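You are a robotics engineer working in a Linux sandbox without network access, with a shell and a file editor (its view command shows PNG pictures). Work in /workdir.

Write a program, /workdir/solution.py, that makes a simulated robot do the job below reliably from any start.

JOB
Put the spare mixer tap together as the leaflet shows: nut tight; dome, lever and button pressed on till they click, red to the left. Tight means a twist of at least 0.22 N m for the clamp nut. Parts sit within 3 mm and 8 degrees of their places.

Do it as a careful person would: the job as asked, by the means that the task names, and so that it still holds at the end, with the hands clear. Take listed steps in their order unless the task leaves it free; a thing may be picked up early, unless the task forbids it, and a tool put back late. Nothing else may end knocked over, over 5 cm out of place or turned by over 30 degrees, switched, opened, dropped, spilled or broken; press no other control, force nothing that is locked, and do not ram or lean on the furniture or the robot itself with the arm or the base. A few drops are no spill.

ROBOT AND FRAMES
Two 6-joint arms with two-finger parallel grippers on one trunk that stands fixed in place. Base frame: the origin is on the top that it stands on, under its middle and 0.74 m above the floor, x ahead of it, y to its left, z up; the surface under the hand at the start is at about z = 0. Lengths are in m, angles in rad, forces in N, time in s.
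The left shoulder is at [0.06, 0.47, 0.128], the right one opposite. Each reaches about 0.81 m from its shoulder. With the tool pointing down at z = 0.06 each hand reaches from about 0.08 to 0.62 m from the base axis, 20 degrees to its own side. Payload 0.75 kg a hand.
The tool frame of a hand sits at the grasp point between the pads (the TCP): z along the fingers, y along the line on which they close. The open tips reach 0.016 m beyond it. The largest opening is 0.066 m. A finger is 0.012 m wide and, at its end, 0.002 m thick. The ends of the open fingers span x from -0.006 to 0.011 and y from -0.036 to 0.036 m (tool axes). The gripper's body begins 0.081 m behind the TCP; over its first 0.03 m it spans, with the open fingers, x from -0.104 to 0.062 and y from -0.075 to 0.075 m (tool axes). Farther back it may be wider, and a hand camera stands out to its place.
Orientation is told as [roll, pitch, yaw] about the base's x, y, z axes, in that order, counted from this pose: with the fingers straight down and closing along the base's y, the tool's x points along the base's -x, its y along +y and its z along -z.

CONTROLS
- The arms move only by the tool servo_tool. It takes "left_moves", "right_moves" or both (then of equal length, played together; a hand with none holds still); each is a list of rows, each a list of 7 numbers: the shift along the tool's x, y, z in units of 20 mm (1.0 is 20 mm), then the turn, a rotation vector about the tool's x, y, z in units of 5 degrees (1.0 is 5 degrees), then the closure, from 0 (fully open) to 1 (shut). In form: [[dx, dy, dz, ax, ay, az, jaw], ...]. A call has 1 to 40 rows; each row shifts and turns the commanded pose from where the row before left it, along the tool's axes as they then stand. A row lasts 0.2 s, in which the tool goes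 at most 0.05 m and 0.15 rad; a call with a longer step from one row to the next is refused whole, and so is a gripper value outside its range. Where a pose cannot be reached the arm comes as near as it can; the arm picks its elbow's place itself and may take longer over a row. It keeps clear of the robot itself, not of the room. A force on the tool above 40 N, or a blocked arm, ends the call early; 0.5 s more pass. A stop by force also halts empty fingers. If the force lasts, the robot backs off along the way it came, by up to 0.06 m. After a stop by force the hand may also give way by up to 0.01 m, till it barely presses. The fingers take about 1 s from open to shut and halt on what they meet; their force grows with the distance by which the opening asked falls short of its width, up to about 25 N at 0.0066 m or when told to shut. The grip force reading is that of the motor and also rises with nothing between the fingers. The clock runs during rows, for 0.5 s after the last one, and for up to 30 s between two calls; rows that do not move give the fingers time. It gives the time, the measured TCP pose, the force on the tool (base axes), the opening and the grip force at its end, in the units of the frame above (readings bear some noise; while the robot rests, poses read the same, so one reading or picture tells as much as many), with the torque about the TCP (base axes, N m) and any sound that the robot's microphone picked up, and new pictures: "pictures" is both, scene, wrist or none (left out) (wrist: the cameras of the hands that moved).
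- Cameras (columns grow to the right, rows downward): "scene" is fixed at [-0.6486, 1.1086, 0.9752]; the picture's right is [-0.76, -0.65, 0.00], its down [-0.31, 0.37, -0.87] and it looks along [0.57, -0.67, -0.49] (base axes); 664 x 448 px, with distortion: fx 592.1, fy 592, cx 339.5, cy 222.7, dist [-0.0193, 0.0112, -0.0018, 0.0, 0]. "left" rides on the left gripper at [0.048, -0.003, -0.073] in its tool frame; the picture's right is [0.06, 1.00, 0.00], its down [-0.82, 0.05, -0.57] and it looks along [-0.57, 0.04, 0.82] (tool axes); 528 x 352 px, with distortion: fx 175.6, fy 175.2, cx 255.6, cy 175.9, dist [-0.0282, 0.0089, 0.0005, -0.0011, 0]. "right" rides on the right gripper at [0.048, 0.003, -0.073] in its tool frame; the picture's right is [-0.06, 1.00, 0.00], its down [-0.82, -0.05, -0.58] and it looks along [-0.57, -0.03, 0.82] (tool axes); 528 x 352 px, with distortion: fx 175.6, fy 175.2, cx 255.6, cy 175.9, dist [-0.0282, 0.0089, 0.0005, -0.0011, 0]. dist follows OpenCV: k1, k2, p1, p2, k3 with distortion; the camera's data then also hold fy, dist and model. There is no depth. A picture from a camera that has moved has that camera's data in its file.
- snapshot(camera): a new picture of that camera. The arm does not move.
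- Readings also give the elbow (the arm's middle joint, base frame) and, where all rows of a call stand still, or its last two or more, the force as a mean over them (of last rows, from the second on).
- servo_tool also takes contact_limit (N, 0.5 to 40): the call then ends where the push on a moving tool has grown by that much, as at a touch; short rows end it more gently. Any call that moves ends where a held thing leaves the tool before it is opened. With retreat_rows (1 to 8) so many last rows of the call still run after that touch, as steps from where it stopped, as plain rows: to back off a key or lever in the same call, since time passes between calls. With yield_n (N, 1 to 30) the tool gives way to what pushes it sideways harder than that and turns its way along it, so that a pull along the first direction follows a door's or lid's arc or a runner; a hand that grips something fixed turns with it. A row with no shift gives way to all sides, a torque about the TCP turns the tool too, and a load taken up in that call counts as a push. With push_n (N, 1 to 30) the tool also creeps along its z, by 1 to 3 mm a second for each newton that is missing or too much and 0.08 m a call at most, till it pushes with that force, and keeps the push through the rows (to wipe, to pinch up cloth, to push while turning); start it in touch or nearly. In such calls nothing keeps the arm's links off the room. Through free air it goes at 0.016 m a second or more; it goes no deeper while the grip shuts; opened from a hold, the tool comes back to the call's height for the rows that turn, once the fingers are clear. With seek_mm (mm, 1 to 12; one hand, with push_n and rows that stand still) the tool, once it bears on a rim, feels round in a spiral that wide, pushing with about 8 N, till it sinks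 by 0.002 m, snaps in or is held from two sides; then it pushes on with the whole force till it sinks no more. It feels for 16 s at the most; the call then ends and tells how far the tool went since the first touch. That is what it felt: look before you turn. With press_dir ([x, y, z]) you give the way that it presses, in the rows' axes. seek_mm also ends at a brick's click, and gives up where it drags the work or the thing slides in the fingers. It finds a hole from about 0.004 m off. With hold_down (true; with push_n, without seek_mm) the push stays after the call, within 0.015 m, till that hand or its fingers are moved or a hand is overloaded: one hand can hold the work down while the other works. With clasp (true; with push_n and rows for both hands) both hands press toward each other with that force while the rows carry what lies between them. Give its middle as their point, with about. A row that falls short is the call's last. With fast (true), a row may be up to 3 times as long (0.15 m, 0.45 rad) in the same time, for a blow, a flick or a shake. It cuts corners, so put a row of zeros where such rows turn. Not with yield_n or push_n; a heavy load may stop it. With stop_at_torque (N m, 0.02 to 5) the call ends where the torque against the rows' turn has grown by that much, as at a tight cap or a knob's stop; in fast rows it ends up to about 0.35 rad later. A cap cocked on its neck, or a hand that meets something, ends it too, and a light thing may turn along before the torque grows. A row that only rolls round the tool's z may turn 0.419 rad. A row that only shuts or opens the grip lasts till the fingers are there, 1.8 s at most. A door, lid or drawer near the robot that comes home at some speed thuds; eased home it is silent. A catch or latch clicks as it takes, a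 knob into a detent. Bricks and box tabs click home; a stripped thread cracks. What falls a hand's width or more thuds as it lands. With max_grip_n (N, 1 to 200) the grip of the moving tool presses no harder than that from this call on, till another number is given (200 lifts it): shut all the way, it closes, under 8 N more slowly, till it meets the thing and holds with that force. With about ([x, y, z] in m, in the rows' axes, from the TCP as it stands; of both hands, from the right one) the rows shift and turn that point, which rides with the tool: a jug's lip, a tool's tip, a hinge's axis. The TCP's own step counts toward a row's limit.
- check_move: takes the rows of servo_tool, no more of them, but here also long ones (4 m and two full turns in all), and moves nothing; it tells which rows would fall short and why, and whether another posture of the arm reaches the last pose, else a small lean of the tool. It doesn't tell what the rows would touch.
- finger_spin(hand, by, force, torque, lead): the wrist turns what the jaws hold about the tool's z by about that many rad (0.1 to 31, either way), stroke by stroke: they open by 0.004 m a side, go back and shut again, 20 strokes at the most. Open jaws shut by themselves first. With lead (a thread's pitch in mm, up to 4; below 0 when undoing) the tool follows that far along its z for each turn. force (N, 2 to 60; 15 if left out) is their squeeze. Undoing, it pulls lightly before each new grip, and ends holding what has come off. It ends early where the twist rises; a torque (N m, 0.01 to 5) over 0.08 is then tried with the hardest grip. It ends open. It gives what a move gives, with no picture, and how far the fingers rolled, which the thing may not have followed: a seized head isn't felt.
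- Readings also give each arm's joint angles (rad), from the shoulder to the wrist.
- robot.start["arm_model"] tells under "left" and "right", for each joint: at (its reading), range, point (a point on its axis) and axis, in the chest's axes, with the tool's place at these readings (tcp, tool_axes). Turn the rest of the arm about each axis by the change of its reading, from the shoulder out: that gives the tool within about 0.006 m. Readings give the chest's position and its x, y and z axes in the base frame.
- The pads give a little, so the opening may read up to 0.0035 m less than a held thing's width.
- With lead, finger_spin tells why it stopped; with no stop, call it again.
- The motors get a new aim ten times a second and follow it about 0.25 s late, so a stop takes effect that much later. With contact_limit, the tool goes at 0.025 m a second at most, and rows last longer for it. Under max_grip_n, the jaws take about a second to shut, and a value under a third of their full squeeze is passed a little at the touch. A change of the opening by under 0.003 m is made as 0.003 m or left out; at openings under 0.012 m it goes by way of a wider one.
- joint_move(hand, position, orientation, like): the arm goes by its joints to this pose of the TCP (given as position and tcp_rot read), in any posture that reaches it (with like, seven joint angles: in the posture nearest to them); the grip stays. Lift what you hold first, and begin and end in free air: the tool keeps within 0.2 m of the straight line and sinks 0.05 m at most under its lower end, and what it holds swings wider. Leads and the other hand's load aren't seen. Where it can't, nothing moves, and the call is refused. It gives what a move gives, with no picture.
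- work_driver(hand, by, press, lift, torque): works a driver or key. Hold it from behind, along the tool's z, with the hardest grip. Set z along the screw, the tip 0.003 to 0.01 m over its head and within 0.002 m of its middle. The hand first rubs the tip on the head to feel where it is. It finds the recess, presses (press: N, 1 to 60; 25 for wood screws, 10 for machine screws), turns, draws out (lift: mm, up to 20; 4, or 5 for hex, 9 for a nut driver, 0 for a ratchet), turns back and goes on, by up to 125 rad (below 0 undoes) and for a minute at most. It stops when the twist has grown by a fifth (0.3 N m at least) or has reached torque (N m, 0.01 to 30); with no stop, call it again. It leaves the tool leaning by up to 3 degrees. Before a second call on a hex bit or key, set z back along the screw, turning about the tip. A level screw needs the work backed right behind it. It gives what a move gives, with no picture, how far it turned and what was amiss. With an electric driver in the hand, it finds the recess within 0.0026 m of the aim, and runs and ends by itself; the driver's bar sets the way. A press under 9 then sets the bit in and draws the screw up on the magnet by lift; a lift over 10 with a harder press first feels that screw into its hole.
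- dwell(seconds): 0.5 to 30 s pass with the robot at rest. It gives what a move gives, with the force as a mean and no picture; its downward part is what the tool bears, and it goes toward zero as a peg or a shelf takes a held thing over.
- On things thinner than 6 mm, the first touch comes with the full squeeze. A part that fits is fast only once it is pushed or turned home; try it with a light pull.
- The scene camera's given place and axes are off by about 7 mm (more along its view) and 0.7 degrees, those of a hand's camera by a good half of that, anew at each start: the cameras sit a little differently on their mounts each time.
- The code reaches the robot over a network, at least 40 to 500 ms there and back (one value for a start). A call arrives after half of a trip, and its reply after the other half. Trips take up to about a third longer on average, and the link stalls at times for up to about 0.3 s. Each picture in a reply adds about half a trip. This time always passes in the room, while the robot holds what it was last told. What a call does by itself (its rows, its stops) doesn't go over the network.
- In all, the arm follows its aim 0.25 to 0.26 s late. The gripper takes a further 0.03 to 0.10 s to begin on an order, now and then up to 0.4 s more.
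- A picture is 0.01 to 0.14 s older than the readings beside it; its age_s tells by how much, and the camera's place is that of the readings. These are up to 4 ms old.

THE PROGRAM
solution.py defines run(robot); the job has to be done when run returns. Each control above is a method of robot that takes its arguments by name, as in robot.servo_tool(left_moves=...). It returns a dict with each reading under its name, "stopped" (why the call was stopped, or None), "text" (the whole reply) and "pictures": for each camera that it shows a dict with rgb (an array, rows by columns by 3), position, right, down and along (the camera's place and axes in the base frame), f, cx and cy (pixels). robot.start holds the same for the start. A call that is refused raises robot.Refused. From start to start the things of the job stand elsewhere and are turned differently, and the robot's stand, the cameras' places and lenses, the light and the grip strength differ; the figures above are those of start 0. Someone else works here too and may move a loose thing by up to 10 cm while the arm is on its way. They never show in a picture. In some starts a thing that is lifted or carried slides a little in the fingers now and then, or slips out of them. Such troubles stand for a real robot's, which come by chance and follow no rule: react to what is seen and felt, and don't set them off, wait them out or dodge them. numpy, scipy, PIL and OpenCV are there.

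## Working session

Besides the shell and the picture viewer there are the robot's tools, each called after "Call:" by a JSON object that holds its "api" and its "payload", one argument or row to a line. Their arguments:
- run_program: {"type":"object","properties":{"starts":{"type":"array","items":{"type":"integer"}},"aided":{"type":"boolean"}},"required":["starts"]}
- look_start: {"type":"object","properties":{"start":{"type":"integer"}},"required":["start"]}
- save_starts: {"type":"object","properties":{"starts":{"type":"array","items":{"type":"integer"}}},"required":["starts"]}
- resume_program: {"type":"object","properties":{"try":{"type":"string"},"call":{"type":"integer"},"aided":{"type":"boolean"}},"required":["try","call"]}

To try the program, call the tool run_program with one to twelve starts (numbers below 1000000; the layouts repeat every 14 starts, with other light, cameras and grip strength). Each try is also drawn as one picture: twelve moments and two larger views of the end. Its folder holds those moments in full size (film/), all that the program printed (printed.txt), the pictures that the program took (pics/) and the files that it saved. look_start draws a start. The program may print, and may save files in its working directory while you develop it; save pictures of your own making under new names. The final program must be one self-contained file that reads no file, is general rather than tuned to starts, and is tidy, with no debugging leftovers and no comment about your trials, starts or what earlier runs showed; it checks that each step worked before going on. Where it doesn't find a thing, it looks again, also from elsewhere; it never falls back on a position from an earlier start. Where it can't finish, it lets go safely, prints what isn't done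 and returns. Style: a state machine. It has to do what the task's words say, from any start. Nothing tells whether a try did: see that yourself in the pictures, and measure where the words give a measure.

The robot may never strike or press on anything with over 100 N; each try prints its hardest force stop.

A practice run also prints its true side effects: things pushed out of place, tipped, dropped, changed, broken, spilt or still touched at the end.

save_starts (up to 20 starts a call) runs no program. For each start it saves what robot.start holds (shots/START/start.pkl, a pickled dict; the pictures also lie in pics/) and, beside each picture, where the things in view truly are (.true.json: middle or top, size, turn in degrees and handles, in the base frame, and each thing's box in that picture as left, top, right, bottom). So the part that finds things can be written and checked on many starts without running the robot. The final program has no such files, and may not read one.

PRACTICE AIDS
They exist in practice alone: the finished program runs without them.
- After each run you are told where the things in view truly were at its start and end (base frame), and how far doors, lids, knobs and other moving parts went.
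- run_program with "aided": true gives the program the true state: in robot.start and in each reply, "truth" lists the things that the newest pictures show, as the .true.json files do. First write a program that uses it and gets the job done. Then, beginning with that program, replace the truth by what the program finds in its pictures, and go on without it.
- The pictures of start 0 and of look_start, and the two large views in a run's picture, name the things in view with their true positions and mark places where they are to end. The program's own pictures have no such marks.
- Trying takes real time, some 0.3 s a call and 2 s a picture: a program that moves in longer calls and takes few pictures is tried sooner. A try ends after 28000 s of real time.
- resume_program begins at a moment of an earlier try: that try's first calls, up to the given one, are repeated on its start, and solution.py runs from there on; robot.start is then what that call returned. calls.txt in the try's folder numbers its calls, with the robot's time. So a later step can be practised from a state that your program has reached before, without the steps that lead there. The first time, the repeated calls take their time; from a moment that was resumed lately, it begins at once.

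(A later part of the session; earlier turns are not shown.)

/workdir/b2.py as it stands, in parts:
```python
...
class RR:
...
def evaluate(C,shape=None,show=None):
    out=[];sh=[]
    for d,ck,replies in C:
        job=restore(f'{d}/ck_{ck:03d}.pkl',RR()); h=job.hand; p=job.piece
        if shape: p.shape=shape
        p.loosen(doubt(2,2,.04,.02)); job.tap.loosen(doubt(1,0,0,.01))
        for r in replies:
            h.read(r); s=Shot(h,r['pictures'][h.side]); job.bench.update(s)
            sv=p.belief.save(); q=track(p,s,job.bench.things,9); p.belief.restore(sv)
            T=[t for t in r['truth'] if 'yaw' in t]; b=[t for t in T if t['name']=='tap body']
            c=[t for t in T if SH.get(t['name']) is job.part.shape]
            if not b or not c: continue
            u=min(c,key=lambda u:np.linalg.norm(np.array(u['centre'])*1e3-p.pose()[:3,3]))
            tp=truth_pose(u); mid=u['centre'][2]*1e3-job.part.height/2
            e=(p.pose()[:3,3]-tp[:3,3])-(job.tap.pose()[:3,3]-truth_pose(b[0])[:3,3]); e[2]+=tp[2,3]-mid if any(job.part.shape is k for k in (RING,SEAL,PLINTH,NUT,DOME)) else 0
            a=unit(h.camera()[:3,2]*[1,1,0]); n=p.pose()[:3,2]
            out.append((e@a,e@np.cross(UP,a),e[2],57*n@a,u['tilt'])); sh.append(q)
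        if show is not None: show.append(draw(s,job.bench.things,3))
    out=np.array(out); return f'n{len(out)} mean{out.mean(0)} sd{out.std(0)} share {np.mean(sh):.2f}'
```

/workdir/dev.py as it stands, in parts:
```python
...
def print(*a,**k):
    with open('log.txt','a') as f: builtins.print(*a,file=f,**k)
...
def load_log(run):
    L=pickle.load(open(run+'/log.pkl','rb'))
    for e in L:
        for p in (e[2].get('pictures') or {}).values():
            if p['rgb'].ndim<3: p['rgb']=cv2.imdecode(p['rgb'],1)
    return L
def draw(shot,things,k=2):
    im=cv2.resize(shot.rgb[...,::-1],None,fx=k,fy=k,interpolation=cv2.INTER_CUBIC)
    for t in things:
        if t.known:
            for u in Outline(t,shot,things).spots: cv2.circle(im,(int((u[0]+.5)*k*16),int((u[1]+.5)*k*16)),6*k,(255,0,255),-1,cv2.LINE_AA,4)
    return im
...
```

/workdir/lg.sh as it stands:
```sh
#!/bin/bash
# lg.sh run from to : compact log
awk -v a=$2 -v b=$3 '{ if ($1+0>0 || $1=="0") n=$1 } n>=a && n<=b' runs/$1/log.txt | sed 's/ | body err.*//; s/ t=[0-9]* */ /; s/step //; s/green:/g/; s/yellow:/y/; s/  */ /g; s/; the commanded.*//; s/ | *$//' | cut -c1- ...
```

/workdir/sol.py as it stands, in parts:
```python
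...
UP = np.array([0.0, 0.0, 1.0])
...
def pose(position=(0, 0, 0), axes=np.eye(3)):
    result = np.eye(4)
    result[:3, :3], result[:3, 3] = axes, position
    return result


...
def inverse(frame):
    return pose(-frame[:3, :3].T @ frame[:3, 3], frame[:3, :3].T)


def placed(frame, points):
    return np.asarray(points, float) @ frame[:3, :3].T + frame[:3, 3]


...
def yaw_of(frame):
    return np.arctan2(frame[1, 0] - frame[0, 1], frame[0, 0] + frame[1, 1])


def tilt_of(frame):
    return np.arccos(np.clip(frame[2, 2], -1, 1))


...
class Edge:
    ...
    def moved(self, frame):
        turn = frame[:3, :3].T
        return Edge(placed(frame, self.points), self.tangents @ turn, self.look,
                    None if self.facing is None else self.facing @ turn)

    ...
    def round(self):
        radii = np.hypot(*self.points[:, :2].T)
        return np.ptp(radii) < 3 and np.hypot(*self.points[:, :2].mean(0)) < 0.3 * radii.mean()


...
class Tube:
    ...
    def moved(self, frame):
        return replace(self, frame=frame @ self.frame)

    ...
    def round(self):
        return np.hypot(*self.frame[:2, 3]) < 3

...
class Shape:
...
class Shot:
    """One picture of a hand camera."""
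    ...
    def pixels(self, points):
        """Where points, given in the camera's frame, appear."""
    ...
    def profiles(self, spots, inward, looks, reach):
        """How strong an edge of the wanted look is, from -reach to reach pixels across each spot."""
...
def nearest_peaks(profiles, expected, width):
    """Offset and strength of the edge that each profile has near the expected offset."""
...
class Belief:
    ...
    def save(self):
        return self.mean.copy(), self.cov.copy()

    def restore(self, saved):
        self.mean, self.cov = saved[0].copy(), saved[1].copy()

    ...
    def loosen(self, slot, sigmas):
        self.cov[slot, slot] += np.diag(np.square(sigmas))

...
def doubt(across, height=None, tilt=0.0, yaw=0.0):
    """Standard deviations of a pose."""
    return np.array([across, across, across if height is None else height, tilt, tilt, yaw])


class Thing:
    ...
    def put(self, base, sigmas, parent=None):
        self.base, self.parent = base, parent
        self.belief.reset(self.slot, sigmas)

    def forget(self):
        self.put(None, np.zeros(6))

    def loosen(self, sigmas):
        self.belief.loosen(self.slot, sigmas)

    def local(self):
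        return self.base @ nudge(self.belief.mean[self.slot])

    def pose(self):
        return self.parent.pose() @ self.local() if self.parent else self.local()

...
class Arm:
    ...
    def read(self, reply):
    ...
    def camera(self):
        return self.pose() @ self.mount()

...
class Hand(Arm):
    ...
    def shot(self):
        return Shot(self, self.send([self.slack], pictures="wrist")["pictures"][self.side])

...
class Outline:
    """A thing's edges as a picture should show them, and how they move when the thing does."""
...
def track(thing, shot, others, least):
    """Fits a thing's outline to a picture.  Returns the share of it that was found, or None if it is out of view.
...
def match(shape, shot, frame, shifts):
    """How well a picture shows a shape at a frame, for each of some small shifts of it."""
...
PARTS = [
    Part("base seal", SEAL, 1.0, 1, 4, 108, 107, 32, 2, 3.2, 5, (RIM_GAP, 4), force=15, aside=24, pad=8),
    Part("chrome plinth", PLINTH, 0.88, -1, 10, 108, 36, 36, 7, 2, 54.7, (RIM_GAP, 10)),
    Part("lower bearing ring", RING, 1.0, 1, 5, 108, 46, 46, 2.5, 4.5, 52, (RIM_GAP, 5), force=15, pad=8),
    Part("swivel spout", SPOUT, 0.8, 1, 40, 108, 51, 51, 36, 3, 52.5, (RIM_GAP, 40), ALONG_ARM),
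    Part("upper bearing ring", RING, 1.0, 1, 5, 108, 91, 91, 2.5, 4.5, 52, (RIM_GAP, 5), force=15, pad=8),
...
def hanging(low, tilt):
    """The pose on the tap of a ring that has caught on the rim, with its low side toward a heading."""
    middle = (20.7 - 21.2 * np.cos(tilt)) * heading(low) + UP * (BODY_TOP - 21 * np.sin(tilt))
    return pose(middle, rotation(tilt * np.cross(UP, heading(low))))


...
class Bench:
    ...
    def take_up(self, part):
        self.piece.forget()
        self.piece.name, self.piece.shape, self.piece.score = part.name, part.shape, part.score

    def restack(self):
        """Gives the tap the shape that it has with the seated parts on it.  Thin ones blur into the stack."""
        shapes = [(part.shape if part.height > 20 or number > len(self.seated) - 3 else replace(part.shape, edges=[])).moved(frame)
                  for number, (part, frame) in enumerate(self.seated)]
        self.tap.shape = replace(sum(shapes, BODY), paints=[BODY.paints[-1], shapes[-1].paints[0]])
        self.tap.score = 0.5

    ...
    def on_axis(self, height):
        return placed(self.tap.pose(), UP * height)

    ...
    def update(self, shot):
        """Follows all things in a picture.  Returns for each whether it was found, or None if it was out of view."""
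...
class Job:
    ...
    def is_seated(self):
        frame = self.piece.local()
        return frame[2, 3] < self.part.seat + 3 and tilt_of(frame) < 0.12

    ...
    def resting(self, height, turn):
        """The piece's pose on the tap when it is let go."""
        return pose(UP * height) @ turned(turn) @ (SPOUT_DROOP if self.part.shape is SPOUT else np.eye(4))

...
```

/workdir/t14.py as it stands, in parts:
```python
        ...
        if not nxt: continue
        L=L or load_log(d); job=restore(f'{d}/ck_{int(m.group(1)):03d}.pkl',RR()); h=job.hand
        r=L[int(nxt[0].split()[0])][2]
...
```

```bash
cd /workdir && ./lg.sh 065_start36 258 300 150 | head -30; cat > t18.py <<'EOF'
from b2 import *
d,ck,calls=sys.argv[1],int(sys.argv[2]),list(map(int,sys.argv[3:]))
d='runs/'+d; L=load_log(d); job=restore(f'{d}/ck_{ck:03d}.pkl',RR()); h=job.hand; B=job.bench; piece=job.piece; part=job.part
for k in calls:
    r=L[k][2]; h.read(r); shot=Shot(h,r['pictures'][h.side]); piece.forget(); job.tap.loosen(doubt(1.5,0,0,.015)); B.update(shot)
    saved=B.belief.save(); paint = Shape([], part.shape.tubes, part.shape.paints[:1]); ims=[draw(shot,[],4)]
    for height in np.arange(part.seat, part.rim + 4, 4)[:5]:
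        B.belief.restore(saved); piece.put(pose(UP*height),doubt(0.5, 2, 0.04, 0.15),job.tap)
        share=track(piece,shot,B.things,0); hidden = Shape([], job.tap.shape.tubes, []).moved(inverse(piece.local()))
        print(k,height,share,match(paint + hidden, shot, piece.pose(), np.zeros((1, 3))),piece.local()[:3,3],np.degrees(tilt_of(piece.local())))
        if height==part.seat: ims.append(draw(shot,[piece],4))
    u=(shot.pixels(placed(inverse(h.camera()),B.on_axis(95)))*4).astype(int)
    cv2.imwrite('v/a.png',np.hstack([im[u[1]-200:u[1]+200,u[0]-200:u[0]+200] for im in ims]))
EOF
rm -f v/a.png; python3 t18.py 065_start39 319 319; ./lg.sh 065_start35 0 4 190;  ./lg.sh 065_start35 72 86 190
```

```text
258 grip (0, 15) -> 52.1
260 z50.3 e[-0.2 0.2 -2.6] lead -4.0 op 52.1 F[6 -2] lean 5 roll -7 
261 look l g1.0 ring:0.89 | ring err [-1.4 0.1 -0.6] y88 true z55 tilt0
261 == upper bearing ring CARRY
263 look l y0.81 body:0.66 ring:0.88 ON [ 1.2 -1.7 142.7] y-44.8 t0.7 | ring err [ 0.3 -1.1 -0.2] y89 true z143 tilt1
263 == upper bearing ring SET
265 look l y0.68 body:0.63 ring:0.94 ON [ 0.9 -2.1 126.3] y-44.8 t0.0 | ring err [ 1.4 -0.6 -0.5] y89 true z127 tilt0
266 z107.7 e[-0.4 0.1 -5.2] lead -0.8 op 52.1 F[12 2] lean 5 roll 0 
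267 look l y0.79 body:0.62 ring:0.96 ON [ -0.2 0.4 111.6] y-44.4 t0.3 | ring err [ 1.4 -1. -0.3] y88 true z112 tilt0
268 z110.4 e[-0.0 -0.0 -0.6] lead -1.4 op 52.1 F[4 -1] lean 5 roll 0 
269 look l y0.79 body:0.6 ring:0.96 ON [ -0.1 0. 114.5] y-44.8 t0.2 | ring err [ 0.8 -0.2 -0.4] y89 true z115 tilt0
270 z102.7 e[0.2 0.4 -1.2] lead -2.6 op 52.1 F[-9 -6] lean 5 roll 0 
271 z91.7 e[0.0 0.2 1.0] lead -1.6 op 52.1 F[23 6] lean 5 roll -0 
272 z91.5 e[-0.0 0.2 6.6] lead 5.0 op 52.1 F[4 2] lean 5 roll -0 
273 z91.3 e[-0.1 0.1 3.8] lead 8.8 op 52.1 F[13 9] lean 6 roll 0 
274 z91.3 e[0.0 0.1 4.0] lead 12.8 op 52.1 F[6 10] lean 6 roll 0 
275 grip (66,) -> 66.10000000000001
278 look l g1.0 y0.84 body:0.64 |
278 ON TAP? False 
upper bearing ring, set: it is not seen on the tap
278 == upper bearing ring RECOVER
279 grip (80.10000000000001,) -> 66.10000000000001
280 == upper bearing ring FIND
282 look l g1.0 body:0.96 |
282 search [(0.4, 433, 181, 0)]
284 look l g0.98 body:0.78 |
284 search [(0.41, 432, 181, 0), (0.35, 452, 292, 0), (0.34, 301, 93, 0)]
286 look l g0.85 y0.97 body:0.7 |
286 search [(0.48, 780, -117, 0), (0.44, 709, 159, 0), (0.4, 767, 168, 0)]
288 look l g1.0 |
319 91 0.9069767441860465 [-0.13] [ 0.03 -0.17 92.45] 2.2151796439415192
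319 95 0.9019607843137255 [-0.14] [ 0.3  -0.08 93.41] 0.8672352167118245
319 99 0.8461538461538461 [-0.14] [ 0.49  0.08 94.22] 1.3624052363541674
319 103 0.5384615384615384 [-0.17] [ 0.61  0.38 95.92] 4.058483073382924
319 107 0.21951219512195122 [-0.44] [ -0.23   0.19 103.61] 4.103393373940288
0 == base seal SURVEY
0 look l |
0 search [(0.83, 328, 208, 85), (0.49, 403, 206, -92)]
0 search [(0.61, 378, -303, -177)]
0 search [(1.12, 319, -14, -66), (0.27, 328, -173, 109), (0.25, 292, 102, -90)]
0 look r y0.57 body:0.19 |
0 == base seal FIND
3 look l g0.95 body:0.91 |
3 search [(0.81, 359, 196, 0), (0.73, 467, 289, 0), (0.73, 447, 198, 0)]
72 z35.7 e[0.4 0.6 3.9] lead 41.6 op 45.2 F[15 26] lean 0 roll -0 
73 z35.7 e[0.3 0.6 4.0] lead 45.6 op 45.0 F[-0 25] lean 0 roll -0 
74 == base seal CHECK
77 look l g1.0 y0.62 body:0.84 seal:0.97 ON [ 0.1 -0.5 32.5] y64.2 t0.0 | seal err [25.7 16.5 0.5] y92 true z32 tilt0
77 == chrome plinth FIND
80 look r y0.44 body:0.2 |
80 search [(0.66, 339, -190, 0), (0.64, 809, -128, 0), (0.62, 311, 22, 0)]
82 look r y0.38 body:0.26 |
82 search [(0.9, 251, -196, 0), (0.63, 836, -133, 0), (0.55, 348, -190, 0)]
82 == chrome plinth PICK
86 look r y0.29 body:0.3 plinth:0.53 | plinth err [-4.5 3.4 -3.9] y90 true z4 tilt0
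```

View /workdir/v/a.png

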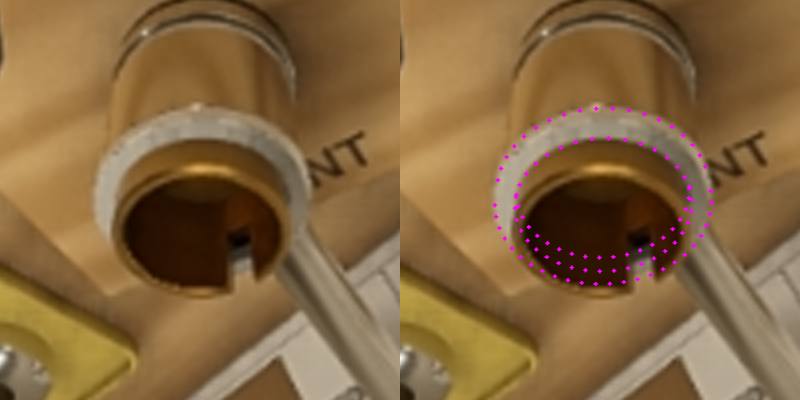

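```bash
cd /workdir && grep -n "" runs/065_start42/log.txt | sed -n '/index button FIND/,$p' | head -50 | cut -c1-230 | cut -d: -f2- | uniq -f2 -c | head -40; ./lg.sh 065_start46 585 690 200 | grep -v "button_turn\|check: body" | head -70
```

```text
      1 605 t=1098 == index button FIND
      1 608 t=1106 look l green:0.98 body:0.7  |  | 
      1 608 t=1106 search [(0.53, 628, 113, -142), (0.42, 565, 166, -153)]
      1 610 t=1109 look l green:1.0 body:0.63  |  | 
      1 610 t=1109 search [(1.25, 191, 372, -87), (0.38, 662, 111, -133), (0.28, 584, 164, -146)]
      1 610 t=1109 == index button PICK
     30    >> 611 check: body
      1 644 t=1121     button_turn -0
      1 644 t=1121 look l green:0.97 button:0.74  | button err [-6.3 -0.2  0.1] y-0 true z0 tilt0 | 
      1    >> 645 servo_tool ["left hand out of reach, approached as far as the arm can: row 2 (row 2: the arm would meet the robot's body; short by 0.01 m and 0.0 rad)"]
      1 index button, pick: the left arm cannot go there
      1 645 t=1122 == index button RECOVER
      1 646 t=1123 grip (79.9,) -> 65.9
      1 647 t=1126 == index button FIND
      1 649 t=1131 look l green:1.0  |  | 
      1 649 t=1131 search [(1.33, 192, 374, -84)]
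      1 649 t=1131 == index button PICK
      4    >> 650 check: body
585 look l g0.99 body:0.86 |
585 search []
585 search [(1.23, 163, 355, -117), (0.31, 642, 126, -131)]
585 == index button PICK
600 look l g1.0 button:0.72 | button err [-3.3 4.4 -0. ] y1 true z0 tilt0
602 look l g0.93 button:0.8 | button err [-3.4 4.5 -0. ] y1 true z0 tilt0
604 look l g0.78 button:0.74 | button err [-3.7 4.5 -0. ] y1 true z0 tilt0
605 z13.5 e[-0.7 0.8 -0.8] lead 0.7 op 38.0 F[-3 -1] lean 15 roll -146 
 >> 606 servo_tool ['stopped in row 6 (left hand): the force on the tool passed its limit at 44 N (the readings are from after the stop)
606 z10.1 e[0.6 -0.2 5.8] lead -1.7 op 37.2 F[-1 4] lean 15 roll -146 
 >> 607 servo_tool ['stopped in row 3 (left hand): the force on the tool passed its limit at 52 N (the readings are from after the stop)
607 z10.1 e[0.6 -0.3 5.8] lead -1.7 op 37.2 F[-1 3] lean 15 roll -146 
 >> 608 servo_tool ['stopped in row 4 (left hand): the force on the tool passed its limit at 48 N (the readings are from after the stop)
608 z10.0 e[0.6 -0.3 5.7] lead -1.7 op 37.4 F[-0 2] lean 15 roll -146 
 >> 609 servo_tool ['stopped in row 3 (left hand): the force on the tool passed its limit at 44 N (the readings are from after the stop)
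609 z9.9 e[0.7 -0.4 5.7] lead -1.7 op 37.4 F[-1 3] lean 15 roll -146 
 >> 610 servo_tool ['stopped in row 4 (left hand): the force on the tool passed its limit at 41 N (the readings are from after the stop)
610 z9.9 e[0.8 -0.5 5.7] lead -1.7 op 37.4 F[-0 2] lean 15 roll -146 
611 look l g0.79 button:0.67 | button err [-3.9 4.5 -0. ] y1 true z0 tilt0
612 grip (0, 200) -> 22.1
614 z46.2 e[0.1 0.3 1.2] lead -3.1 op 0.0 F[5 -5] lean 15 roll -146 
615 look l g1.0 | button err [-2.6 -4.5 46.2] y1 true z0 tilt0
index button, pick: the fingers do not hold it
615 == index button RECOVER
616 grip (14.0,) -> 14.0
617 == index button FIND
619 look l g1.0 |
619 search []
619 search [(1.24, 162, 362, -122)]
619 == index button PICK
633 look l g1.0 button:0.67 | button err [-4.6 4.4 -0. ] y1 true z0 tilt0
635 look l g1.0 button:0.72 | button err [-4.7 4.6 0. ] y1 true z0 tilt0
637 look l g0.85 button:0.7 | button err [-4.8 4.6 0. ] y1 true z0 tilt0
638 z14.2 e[0.4 0.5 -0.1] lead -2.4 op 38.0 F[1 1] lean 15 roll -152 
 >> 639 servo_tool ['stopped in row 6 (left hand): the force on the tool passed its limit at 40 N (the readings are from after the stop)
639 z11.2 e[1.1 0.4 6.9] lead -1.7 op 37.4 F[0 5] lean 14 roll -152 
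 >> 640 servo_tool ['stopped in row 5 (left hand): the force on the tool passed its limit at 42 N (the readings are from after the stop)
640 z11.2 e[0.1 0.1 6.9] lead -1.7 op 37.2 F[-2 9] lean 15 roll -152 
 >> 641 servo_tool ['stopped in row 4 (left hand): the force on the tool passed its limit at 45 N (the readings are from after the stop)
641 z11.2 e[0.2 0.1 6.9] lead -1.7 op 37.2 F[-2 8] lean 15 roll -152 
 >> 642 servo_tool ['stopped in row 4 (left hand): the force on the tool passed its limit at 47 N (the readings are from after the stop)
642 z11.2 e[0.3 -0.1 6.9] lead -1.7 op 37.2 F[-1 9] lean 15 roll -152 
 >> 643 servo_tool ['stopped in row 4 (left hand): the force on the tool passed its limit at 50 N (the readings are from after the stop)
643 z11.2 e[0.3 -0.1 6.9] lead -1.7 op 37.2 F[-2 8] lean 15 roll -152 
644 look l g1.0 button:0.67 | button err [-4.9 4.6 -0. ] y1 true z0 tilt0
645 grip (0, 200) -> 3.1
index button, pick: the fingers do not hold it
645 == index button RECOVER
646 grip (17.1,) -> 16.9
647 == index button FIND
649 look l g0.99 |
649 search []
649 search [(1.29, 160, 376, -126)]
649 == index button PICK
678 look l g0.96 button:0.8 | button err [-5.7 4.7 0. ] y1 true z0 tilt0
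680 look l g0.96 button:0.78 | button err [-5.9 4.9 0. ] y1 true z0 tilt0
 >> 681 servo_tool ["left hand out of reach, approached as far as the arm can: row 4 (row 4: the arm would meet the robot's body; short by 0.003 m and 0.0 rad)"]
index button, pick: the left arm cannot go there
681 == index button RECOVER
682 grip (80.0,) -> 66.0
 >> 683 servo_tool ["left hand out of reach, approached as far as the arm can: row 1 (row 1: the arm would meet the robot's body; short by 0.007 m and 0.0 rad)"]
index button, recover: the left arm cannot go there
683 == index button RECOVER
684 grip (80.0,) -> 66.0
685 == index button FIND
687 look l g1.0 |
687 search []
687 search [(1.31, 160, 377, -129)]
687 == index button PICK
```

```bash
cd /workdir && ./lg.sh 065_start42 508 566 150 | grep -v "search\|check: body"; ./lg.sh 065_start42 354 364 150; ./lg.sh 065_start46 514 526 150
```

```text
508 look r y1.0 body:0.71 |
508 == lever PICK
514 look r y1.0 body:0.91 lever:0.65 | lever err [-2.8 2.4 0. ] y-1 true z4 tilt0
516 look r y1.0 lever:0.58 | lever err [-2.8 2.2 0. ] y-1 true z4 tilt0
518 look r y1.0 lever:0.56 | lever err [-2.6 2.1 -0. ] y-1 true z4 tilt0
519 z35.8 e[-0.5 -0.1 0.4] lead 1.1 op 57.9 F[3 -1] lean 10 roll 118 
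520 z8.7 e[-1.0 2.2 0.3] lead 1.0 op 57.9 F[-4 -2] lean 10 roll 118 
521 z9.1 e[-0.1 -0.1 0.7] lead 1.7 op 57.9 F[-7 -2] lean 10 roll 118 
522 look r y0.97 lever:0.77 | lever err [-2.4 1.7 0. ] y1 true z4 tilt0
523 grip (0, 200) -> 42.6
 >> 525 servo_tool ['stopped in row 8 (right hand): the held thing left the tool
lever, pick: stopped in row 8 (right hand): the held thing left the tool
525 == lever RECOVER
526 grip (14.0,) -> 14.1
527 == lever FIND
529 look r y0.85 |
529 == lever PICK
534 look r y1.0 body:0.92 lever:0.66 | lever err [-3.7 1.8 0.1] y1 true z4 tilt0
536 look r y1.0 lever:0.57 | lever err [-3.6 1.8 0.2] y2 true z4 tilt0
538 look r y1.0 lever:0.49 | lever err [-3.6 1.7 0.3] y1 true z4 tilt0
539 z35.2 e[-1.2 0.1 -0.5] lead -1.0 op 57.9 F[1 -0] lean 10 roll 142 
540 z8.5 e[-0.5 0.5 -0.2] lead -1.2 op 57.9 F[1 -0] lean 10 roll 141 
541 look r y0.93 lever:0.73 | lever err [-3.7 1.6 0.2] y1 true z4 tilt0
542 grip (0, 200) -> 42.6
 >> 544 servo_tool ['stopped in row 6 (right hand): the held thing left the tool
lever, pick: stopped in row 6 (right hand): the held thing left the tool
544 == lever RECOVER
545 grip (14.0,) -> 14.1
546 == lever FIND
548 look r y0.96 |
548 == lever PICK
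552 look r y0.98 body:0.97 lever:0.65 | lever err [-3.9 2. 0.1] y1 true z4 tilt0
554 look r y1.0 lever:0.56 | lever err [-3.8 1.8 0.1] y1 true z4 tilt0
556 look r y0.97 lever:0.67 | lever err [-3.8 1.7 0.2] y1 true z4 tilt0
557 z35.2 e[-0.2 -0.1 -0.4] lead -1.5 op 57.6 F[1 -2] lean 10 roll 155 
558 z7.6 e[-2.1 0.5 -1.0] lead -2.6 op 57.6 F[-3 -4] lean 10 roll 155 
559 z8.9 e[0.8 0.3 0.3] lead -2.3 op 57.6 F[2 -1] lean 10 roll 154 
560 look r y0.85 lever:0.81 | lever err [-3.8 1.6 0.1] y1 true z4 tilt0
561 grip (0, 200) -> 42.6
563 z49.8 e[2.0 -0.1 0.6] lead -3.0 op 42.6 F[4 -3] lean 9 roll 154 
564 look r y1.0 lever:0.61 | lever err [-3.1 1.8 0.7] y1 true z49 tilt0
564 == lever CARRY
566 look r g0.73 body:0.66 lever:0.68 ON [ -1. -1.3 163.3] y-0.2 t0.3 | lever err [-4.6 2.8 -0.4] y1 true z164 tilt0
566 == lever SET
354 look r y0.94 body:0.58 |
354 search [(1.22, 332, -227, 0), (0.61, 323, -318, 0), (0.61, 446, -277, 0)]
354 == clamp nut PICK
357 look r y1.0 body:1.0 nut:0.92 | nut err [-3.5 2.2 0. ] y91 true z4 tilt0
359 look r y1.0 body:1.0 nut:0.0 | nut err [59.4 32.2 0. ] y92 true z4 tilt0
clamp nut, pick: the clamp nut is not seen where it should be
359 == clamp nut RECOVER
360 grip (79.9,) -> 65.9
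361 == clamp nut FIND
363 look r y1.0 body:0.6 |
363 search [(0.61, 323, -318, 0), (0.6, 350, 3, 0), (0.6, 447, -290, 0)]
514 look r g0.94 body:0.63 dome:0.78 ON [ 0.1 -0. 100.4] y36.5 t0.1 | dome err [ 1.6 5. -0.6] y91 true z100 tilt0
514 == lever FIND
516 look r body:0.79 |
516 search []
516 search [(0.66, 389, -523, 99), (0.41, 278, -303, -139), (0.32, 642, -78, 111)]
518 look r body:0.67 |
518 search []
518 search [(1.04, 278, -303, -89), (0.54, 335, 30, -134), (0.54, 347, 63, -136)]
518 == lever PICK
521 look r body:0.68 lever:0.66 | lever err [ 4.7 3.3 -4. ] y-0 true z4 tilt0
523 look r lever:0.65 | lever err [ 4.8 3.4 -4. ] y-0 true z4 tilt0
525 look r lever:0.14 | lever err [-76.2 -27. -4. ] y1 true z4 tilt0
lever, pick: the lever is not seen where it should be
525 == lever RECOVER
526 grip (79.5,) -> 65.5
```

```bash
cd /workdir && grep -c "search \[\]" runs/065_*/log.txt runs/060_*/log.txt | tr '\n' ' ' | sed 's#runs/##g; s#/log.txt##g'; rm -f v/a.png; python3 - <<'EOF'
from b2 import *
a=cv2.imread('runs/065_start46/o_521.jpg'); b=cv2.imread('runs/065_start42/o_538.jpg')
L=load_log('runs/065_start46'); job=restore('runs/065_start46/ck_518.pkl',RR()); h=job.hands[1]; r=L[521][2]; h.read(r); s=Shot(h,r['pictures']['right'])
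ch=s.chances; e=np.dstack([ch['wood'],ch['yellow'],ch['glare']])*255
cv2.imwrite('v/a.png',np.vstack([np.hstack([cv2.resize(a,None,fx=.5,fy=.5),e.astype(np.uint8)]),b[150:600]]))
print(s.rgb[100:110,400:410].mean((0,1)), s.rgb[200:210,260:270].mean((0,1)))
EOF
```

```text
065_start34:0 065_start35:0 065_start36:2 065_start37:0 065_start38:0 065_start39:0 065_start40:1 065_start41:0 065_start42:0 065_start43:0 065_start45:0 065_start46:35 060_start14:22 060_start15:0 060_start16:0 060_start18:4 060_start19:0 060_start20:0 060_start21:0 060_start22:0 060_start23:4 060_start24:0 060_start25:32 060_start27:0 [165.01 129.38  87.49] [199.61 155.86 103.89]
```

View /workdir/v/a.png

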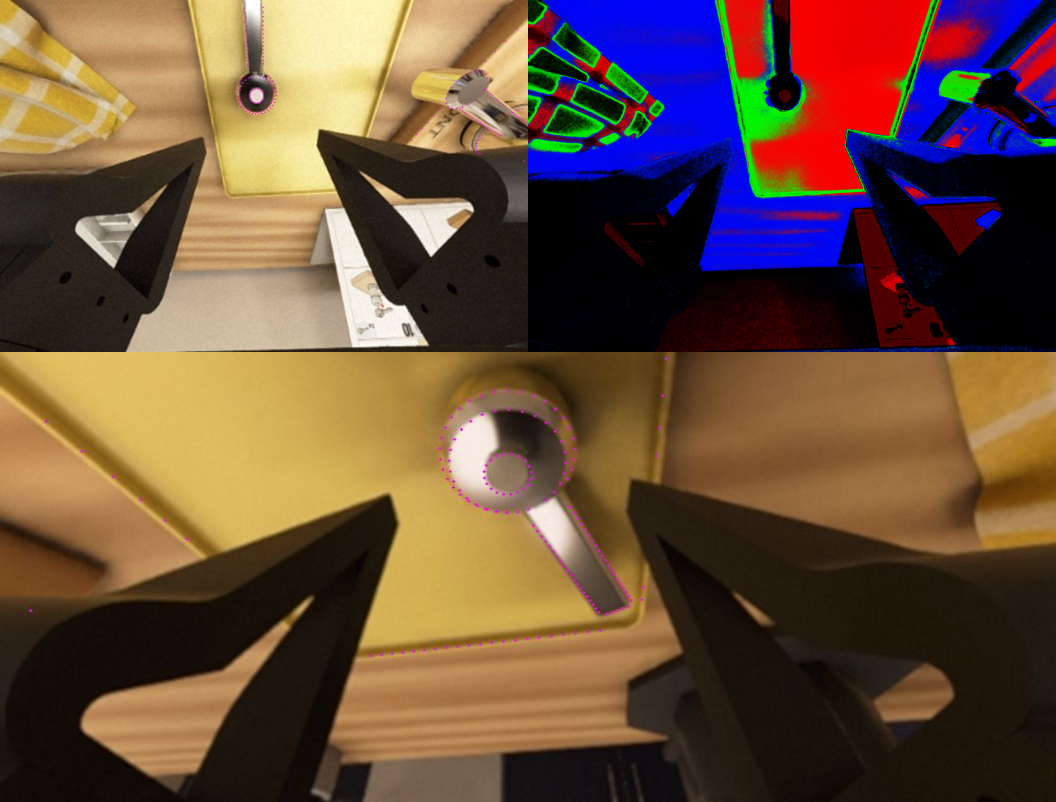

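```bash
cd /workdir && cat > t19.py <<'EOF'
"""per-edge found shares of the piece in PICK (first 3 looks) and SET (first 2)"""
from b2 import *
from collections import defaultdict
S=defaultdict(list); T=defaultdict(list)
for d in sorted(glob.glob('runs/065_start*')):
    if d.endswith('35'): continue
    lines=open(d+'/log.txt').read().split('\n'); L=None
    for i,l in enumerate(lines):
        m=re.match(r'(\d+) t=\d+ == (.*) (PICK|SET)$',l)
        if not m: continue
        L=L or load_log(d); job=restore(f'{d}/ck_{int(m.group(1)):03d}.pkl',RR()); n=0
        for k in lines[i+1:]:
            if '==' in k or n==3 or ' grip ' in k: break
            if ' look ' not in k: continue
            n+=1; h=job.hands[k.split()[3]=='r']; r=L[int(k.split()[0])][2]; h.read(r); s=Shot(h,r['pictures'][h.side])
            if not job.bench.update(s)[job.piece]: continue
            o=Outline(job.piece,s,job.bench.things)
            off,st=nearest_peaks(s.profiles(o.spots,o.inward,o.looks,4),np.zeros(len(o.spots)),1.0)
            ok=(st>3)&(np.abs(off)<0.8); key=(job.part.name.split()[-1],m.group(3)); T[key].append(ok.mean())
            for e in np.unique(o.number): S[key+(e,)].append((ok[o.number==e].sum(),(o.number==e).sum(),np.median(off[o.number==e])))
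for key in sorted(T):
    print(*key,np.sort(T[key])[:3],'%.2f |'%np.median(T[key]),' '.join('%d:%.2f/%d(%.1f)'%(k[2],np.sum(v,0)[0]/np.sum(v,0)[1],np.mean(v,0)[1],np.mean(v,0)[2]) for k,v in sorted(S.items()) if k[:2]==key))
EOF
python3 t19.py; cat > t20.py <<'EOF'
"""on-tap search, piece present (CHECK) and absent (the next part on the same picture)"""
from b2 import *
from collections import defaultdict
R=defaultdict(list)
def best(job,part,shot):
    B=job.bench; piece=job.piece; B.take_up(part); saved=B.belief.save(); fits=[]
    paint = Shape([], part.shape.tubes, part.shape.paints[:1])
    frames=[pose(UP*h) for h in np.arange(part.seat, part.rim + 4, 4)]
    if part.height<=10 and not part.clicks: frames += [hanging(low * np.pi / 4, tilt) for low in range(8) for tilt in (0.22, 0.42)]
    for frame in frames:
        B.belief.restore(saved); piece.put(frame,doubt(2, 2, 0.07, 0.15) if frame[2, 3] > part.rim - 10 else doubt(0.5, 2, 0.04, 0.15),job.tap)
        share=track(piece,shot,B.things,0) or 0; hidden = Shape([], job.tap.shape.tubes, []).moved(inverse(piece.local()))
        if piece.local()[2,3]>part.seat-2.5: fits.append((share,match(paint + hidden, shot, piece.pose(), np.zeros((1, 3)))[0]))
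    B.belief.restore(saved); piece.forget()
    return max(fits,key=sum,default=(0,0))
for d in sorted(glob.glob('runs/065_start*'))[2:9]:
    lines=open(d+'/log.txt').read().split('\n'); L=load_log(d)
    for i,l in enumerate(lines):
        m=re.match(r'(\d+) t=\d+ == (.*) CHECK$',l)
        if not m: continue
        nxt=[k for k in lines[i+1:i+5] if ' look ' in k]
        job=restore(f'{d}/ck_{int(m.group(1)):03d}.pkl',RR()); h=job.hand; r=L[int(nxt[0].split()[0])][2]
        h.read(r); s=Shot(h,r['pictures'][h.side]); job.tap.loosen(doubt(1.5,0,0,.015)); job.bench.update(s); part=job.part
        if not job.is_seated(): continue
        turn=yaw_of(job.piece.local()); R[part.name,'present'].append(best(job,part,s))
        if len(job.waiting)>1:
            job.bench.seated.append((part,job.resting(part.seat,turn))); job.bench.restack(); R[job.waiting[1].name,'absent'].append(best(job,job.waiting[1],s))
for k in sorted(R): print(*k,' '.join('%.2f%+.2f'%v for v in R[k]))
EOF
python3 t20.py
```

```text
button PICK [0.52 0.52 0.57] 0.72 | 0:0.77/20(0.5) 1:0.62/11(-0.7) 2:0.47/8(0.3) 3:1.00/6(0.1)
button SET [0.75 0.76 0.76] 0.82 | 0:0.99/13(0.0) 1:0.05/5(-1.6) 2:0.92/7(-0.0) 3:1.00/6(-0.0)
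cartridge PICK [0.72 0.74 0.76] 0.83 | 0:0.86/26(-0.3) 1:0.83/11(-0.2) 2:0.85/19(-0.2) 3:0.85/8(-0.3) 4:0.81/3(0.1) 5:0.64/3(0.2) 6:0.68/3(-0.2) 7:0.72/3(0.0) 8:1.00/6(0.1) 9:0.52/3(0.7) 10:1.00/6(0.2) 11:0.77/12(0.2) 12:0.88/12(0.1)
cartridge SET [0.76 0.76 0.8 ] 0.84 | 0:0.93/16(-0.0) 1:0.93/11(-0.1) 2:0.62/8(-0.5) 3:0.99/8(-0.2) 4:0.26/1(-1.4) 5:0.14/1(-1.2) 6:0.11/1(1.5) 7:0.00/1(-1.1) 8:1.00/6(0.0) 9:0.33/3(-1.0) 10:1.00/6(0.0) 11:0.83/12(-0.1) 12:0.86/12(-0.1)
dome PICK [0.54 0.55 0.57] 0.70 | 0:0.77/21(0.2) 1:0.64/44(0.1)
dome SET [0.67 0.72 0.76] 0.82 | 0:0.80/21(0.1) 1:0.82/33(-0.0)
lever PICK [0.48 0.55 0.56] 0.67 | 0:0.80/20(0.1) 1:0.43/30(-0.1) 2:0.92/29(-0.0) 3:0.61/17(0.2) 4:0.70/5(-0.4) 5:0.56/17(0.3)
lever SET [0.56 0.6  0.6 ] 0.67 | 0:0.75/20(0.4) 1:0.64/16(-0.0) 2:0.78/22(0.1) 3:0.48/16(-0.4) 4:0.92/4(0.0) 5:0.74/15(-0.1)
nut PICK [0.72 0.72 0.72] 0.85 | 0:0.76/26(-0.3) 1:1.00/21(0.1) 2:0.76/13(-0.1)
nut SET [0.68 0.73 0.75] 0.82 | 0:0.95/16(-0.1) 1:0.70/21(-0.0) 2:0.80/13(0.1)
plinth PICK [0.55 0.72 0.76] 0.91 | 0:0.86/44(-0.3) 1:0.93/36(0.2)
plinth SET [0.77 0.79 0.79] 0.86 | 0:0.95/33(0.0) 1:0.77/36(0.1)
ring PICK [0.78 0.8  0.8 ] 0.86 | 0:1.00/29(-0.1) 1:0.79/14(0.4) 2:1.00/36(-0.2) 3:0.49/22(0.1)
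ring SET [0.82 0.83 0.83] 0.92 | 0:0.85/19(0.2) 1:0.95/14(-0.3) 2:0.94/34(-0.2) 3:0.89/23(0.3)
seal PICK [0.59 0.59 0.62] 0.71 | 0:0.98/27(0.1) 1:0.98/15(0.1) 2:0.05/14(-2.0) 3:0.57/21(-0.2)
seal SET [0.64 0.71 0.72] 0.81 | 0:0.99/11(0.1) 1:0.97/12(0.2) 2:0.73/10(0.1) 3:0.36/8(1.1)
spout PICK [0.57 0.59 0.59] 0.68 | 0:0.76/44(0.1) 1:0.94/35(-0.0) 2:0.46/15(-0.1) 3:0.45/18(-0.3) 4:0.61/13(0.2) 5:0.60/13(0.2) 6:0.69/21(-0.0) 7:0.52/21(0.1)
spout SET [0.56 0.56 0.58] 0.68 | 0:0.87/32(0.2) 1:0.67/35(0.3) 2:0.77/15(-0.1) 3:0.40/7(-0.3) 4:0.59/12(0.0) 5:0.54/12(0.1) 6:0.58/18(0.1) 7:0.68/16(0.3)
base seal present 0.93+0.34 0.95+0.37 0.98+0.38 1.00+0.29 1.00+0.30 1.00+0.30 0.97+0.28
cartridge absent 0.18-0.50 0.23-0.50 0.31-0.50 0.29-0.50 0.30-0.50 0.22-0.50
cartridge present 0.74+0.44 0.82+0.43 0.79+0.34 0.85+0.39 0.85+0.43 0.69+0.31
chrome dome absent 0.49-0.28 0.46-0.17 0.48-0.31 0.57-0.34 0.51-0.23 0.45-0.33
chrome dome present 0.71+0.38 0.74+0.39 0.78+0.28 0.84+0.10 0.85+0.35 0.84+0.15
chrome plinth absent 0.62-0.35 0.68-0.47 0.53-0.43 0.55-0.43 0.71+0.03 0.58+0.08 0.48-0.40
chrome plinth present 0.83-0.00 0.76+0.07 0.81-0.28 0.93-0.08 0.79-0.35 0.85-0.06 0.81-0.36
clamp nut absent 0.68-0.49 0.57-0.48 0.57-0.50 0.65-0.48 0.66-0.49 0.64-0.50
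clamp nut present 0.87+0.35 0.97+0.37 0.90+0.47 0.92+0.48 0.95+0.42 0.88+0.43
index button absent 0.27-0.50 0.30-0.49 0.28-0.50 0.39-0.50 0.43-0.50 0.37-0.50
index button present 0.78+0.48 0.84+0.48 0.80+0.49 0.78+0.48 0.72+0.49
lever absent 0.42-0.48 0.44-0.49 0.34-0.50 0.35-0.47 0.38-0.21 0.34-0.49
lever present 0.86+0.39 0.82+0.43 0.72+0.19 0.67+0.00 0.72+0.03 0.69+0.04
lower bearing ring absent 0.59-0.49 0.49-0.49 0.56-0.50 0.54-0.50 0.62-0.50 0.52-0.50 0.56-0.50
lower bearing ring present 0.90-0.19 0.94-0.08 0.88-0.21 0.92-0.21 0.98-0.26 0.90-0.05 0.92-0.18
swivel spout absent 0.39-0.36 0.30-0.21 0.34-0.35 0.33-0.16 0.40-0.35 0.42-0.16 0.28-0.34
swivel spout present 0.70-0.45 0.74-0.04 0.72-0.26 0.78-0.20 0.73-0.39 0.68-0.02 0.82-0.14
upper bearing ring absent 0.55-0.50 0.58-0.49 0.59-0.50 0.61-0.48 0.56-0.50 0.53-0.49 0.47-0.50
upper bearing ring present 0.75+0.00 0.84-0.02 0.90-0.22 0.92-0.25 0.74-0.09 0.67-0.10
```

```bash
cd /workdir && cat > t21.py <<'EOF'
from b2 import *
src=open('t20.py').read(); exec(src[src.index('def best'):src.index('for d in')].replace("[0]))\n    B.belief.restore(saved)","[0],piece.local(),piece.pose()))\n    B.belief.restore(saved)").replace("key=sum","key=lambda f:f[0]+f[1]"))
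ims=[]
for d in sorted(glob.glob('runs/065_start*'))[3:9]:
    lines=open(d+'/log.txt').read().split('\n'); L=load_log(d)
    for i,l in enumerate(lines):
        m=re.match(r'(\d+) t=\d+ == (base seal|chrome plinth) CHECK$',l)
        if not m: continue
        nxt=[k for k in lines[i+1:i+5] if ' look ' in k]
        job=restore(f'{d}/ck_{int(m.group(1)):03d}.pkl',RR()); h=job.hand; r=L[int(nxt[0].split()[0])][2]
        h.read(r); s=Shot(h,r['pictures'][h.side]); job.tap.loosen(doubt(1.5,0,0,.015)); job.bench.update(s); part=job.part
        if not job.is_seated(): continue
        if part is PARTS[0]: job.bench.seated.append((part,job.resting(part.seat,0))); job.bench.restack()
        f=best(job,PARTS[1],s); print(d[-2:],part.name,'%.2f %.2f'%f[:2],f[2][:3,3],np.degrees(tilt_of(f[2])).round())
        job.piece.put(f[2],doubt(1),job.tap); u=(s.pixels(placed(inverse(h.camera()),job.bench.on_axis(65)))*3).astype(int)
        ims.append(draw(s,job.bench.things[2:][::-1][:1],3)[u[1]-130:u[1]+130,u[0]-100:u[0]+100])
cv2.imwrite('v/a.png',np.vstack([np.hstack(ims[0::2]),np.hstack(ims[1::2])]))
EOF
rm -f v/a.png; python3 t21.py
```

```text
37 base seal 0.68 -0.47 [-0.19  0.02 73.44] 1.0
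37 chrome plinth 0.76 0.07 [ 0.08 -0.35 36.64] 1.0
38 base seal 0.53 -0.43 [ 0.28  0.11 52.61] 2.0
38 chrome plinth 0.81 -0.28 [-0.21 -0.04 35.68] 1.0
39 base seal 0.55 -0.43 [-0.32  0.07 52.5 ] 3.0
39 chrome plinth 0.93 -0.08 [-0.36 -0.28 37.83] 1.0
40 base seal 0.71 0.03 [ 0.63  0.49 33.75] 5.0
40 chrome plinth 0.79 -0.35 [-0.39 -0.41 37.8 ] 1.0
41 base seal 0.58 0.08 [ 0.03  0.9  33.54] 6.0
41 chrome plinth 0.85 -0.06 [-0.15  0.23 37.52] 2.0
42 base seal 0.48 -0.40 [ 0.05  0.04 44.24] 0.0
42 chrome plinth 0.81 -0.36 [-0.03  0.08 35.71] 1.0
```

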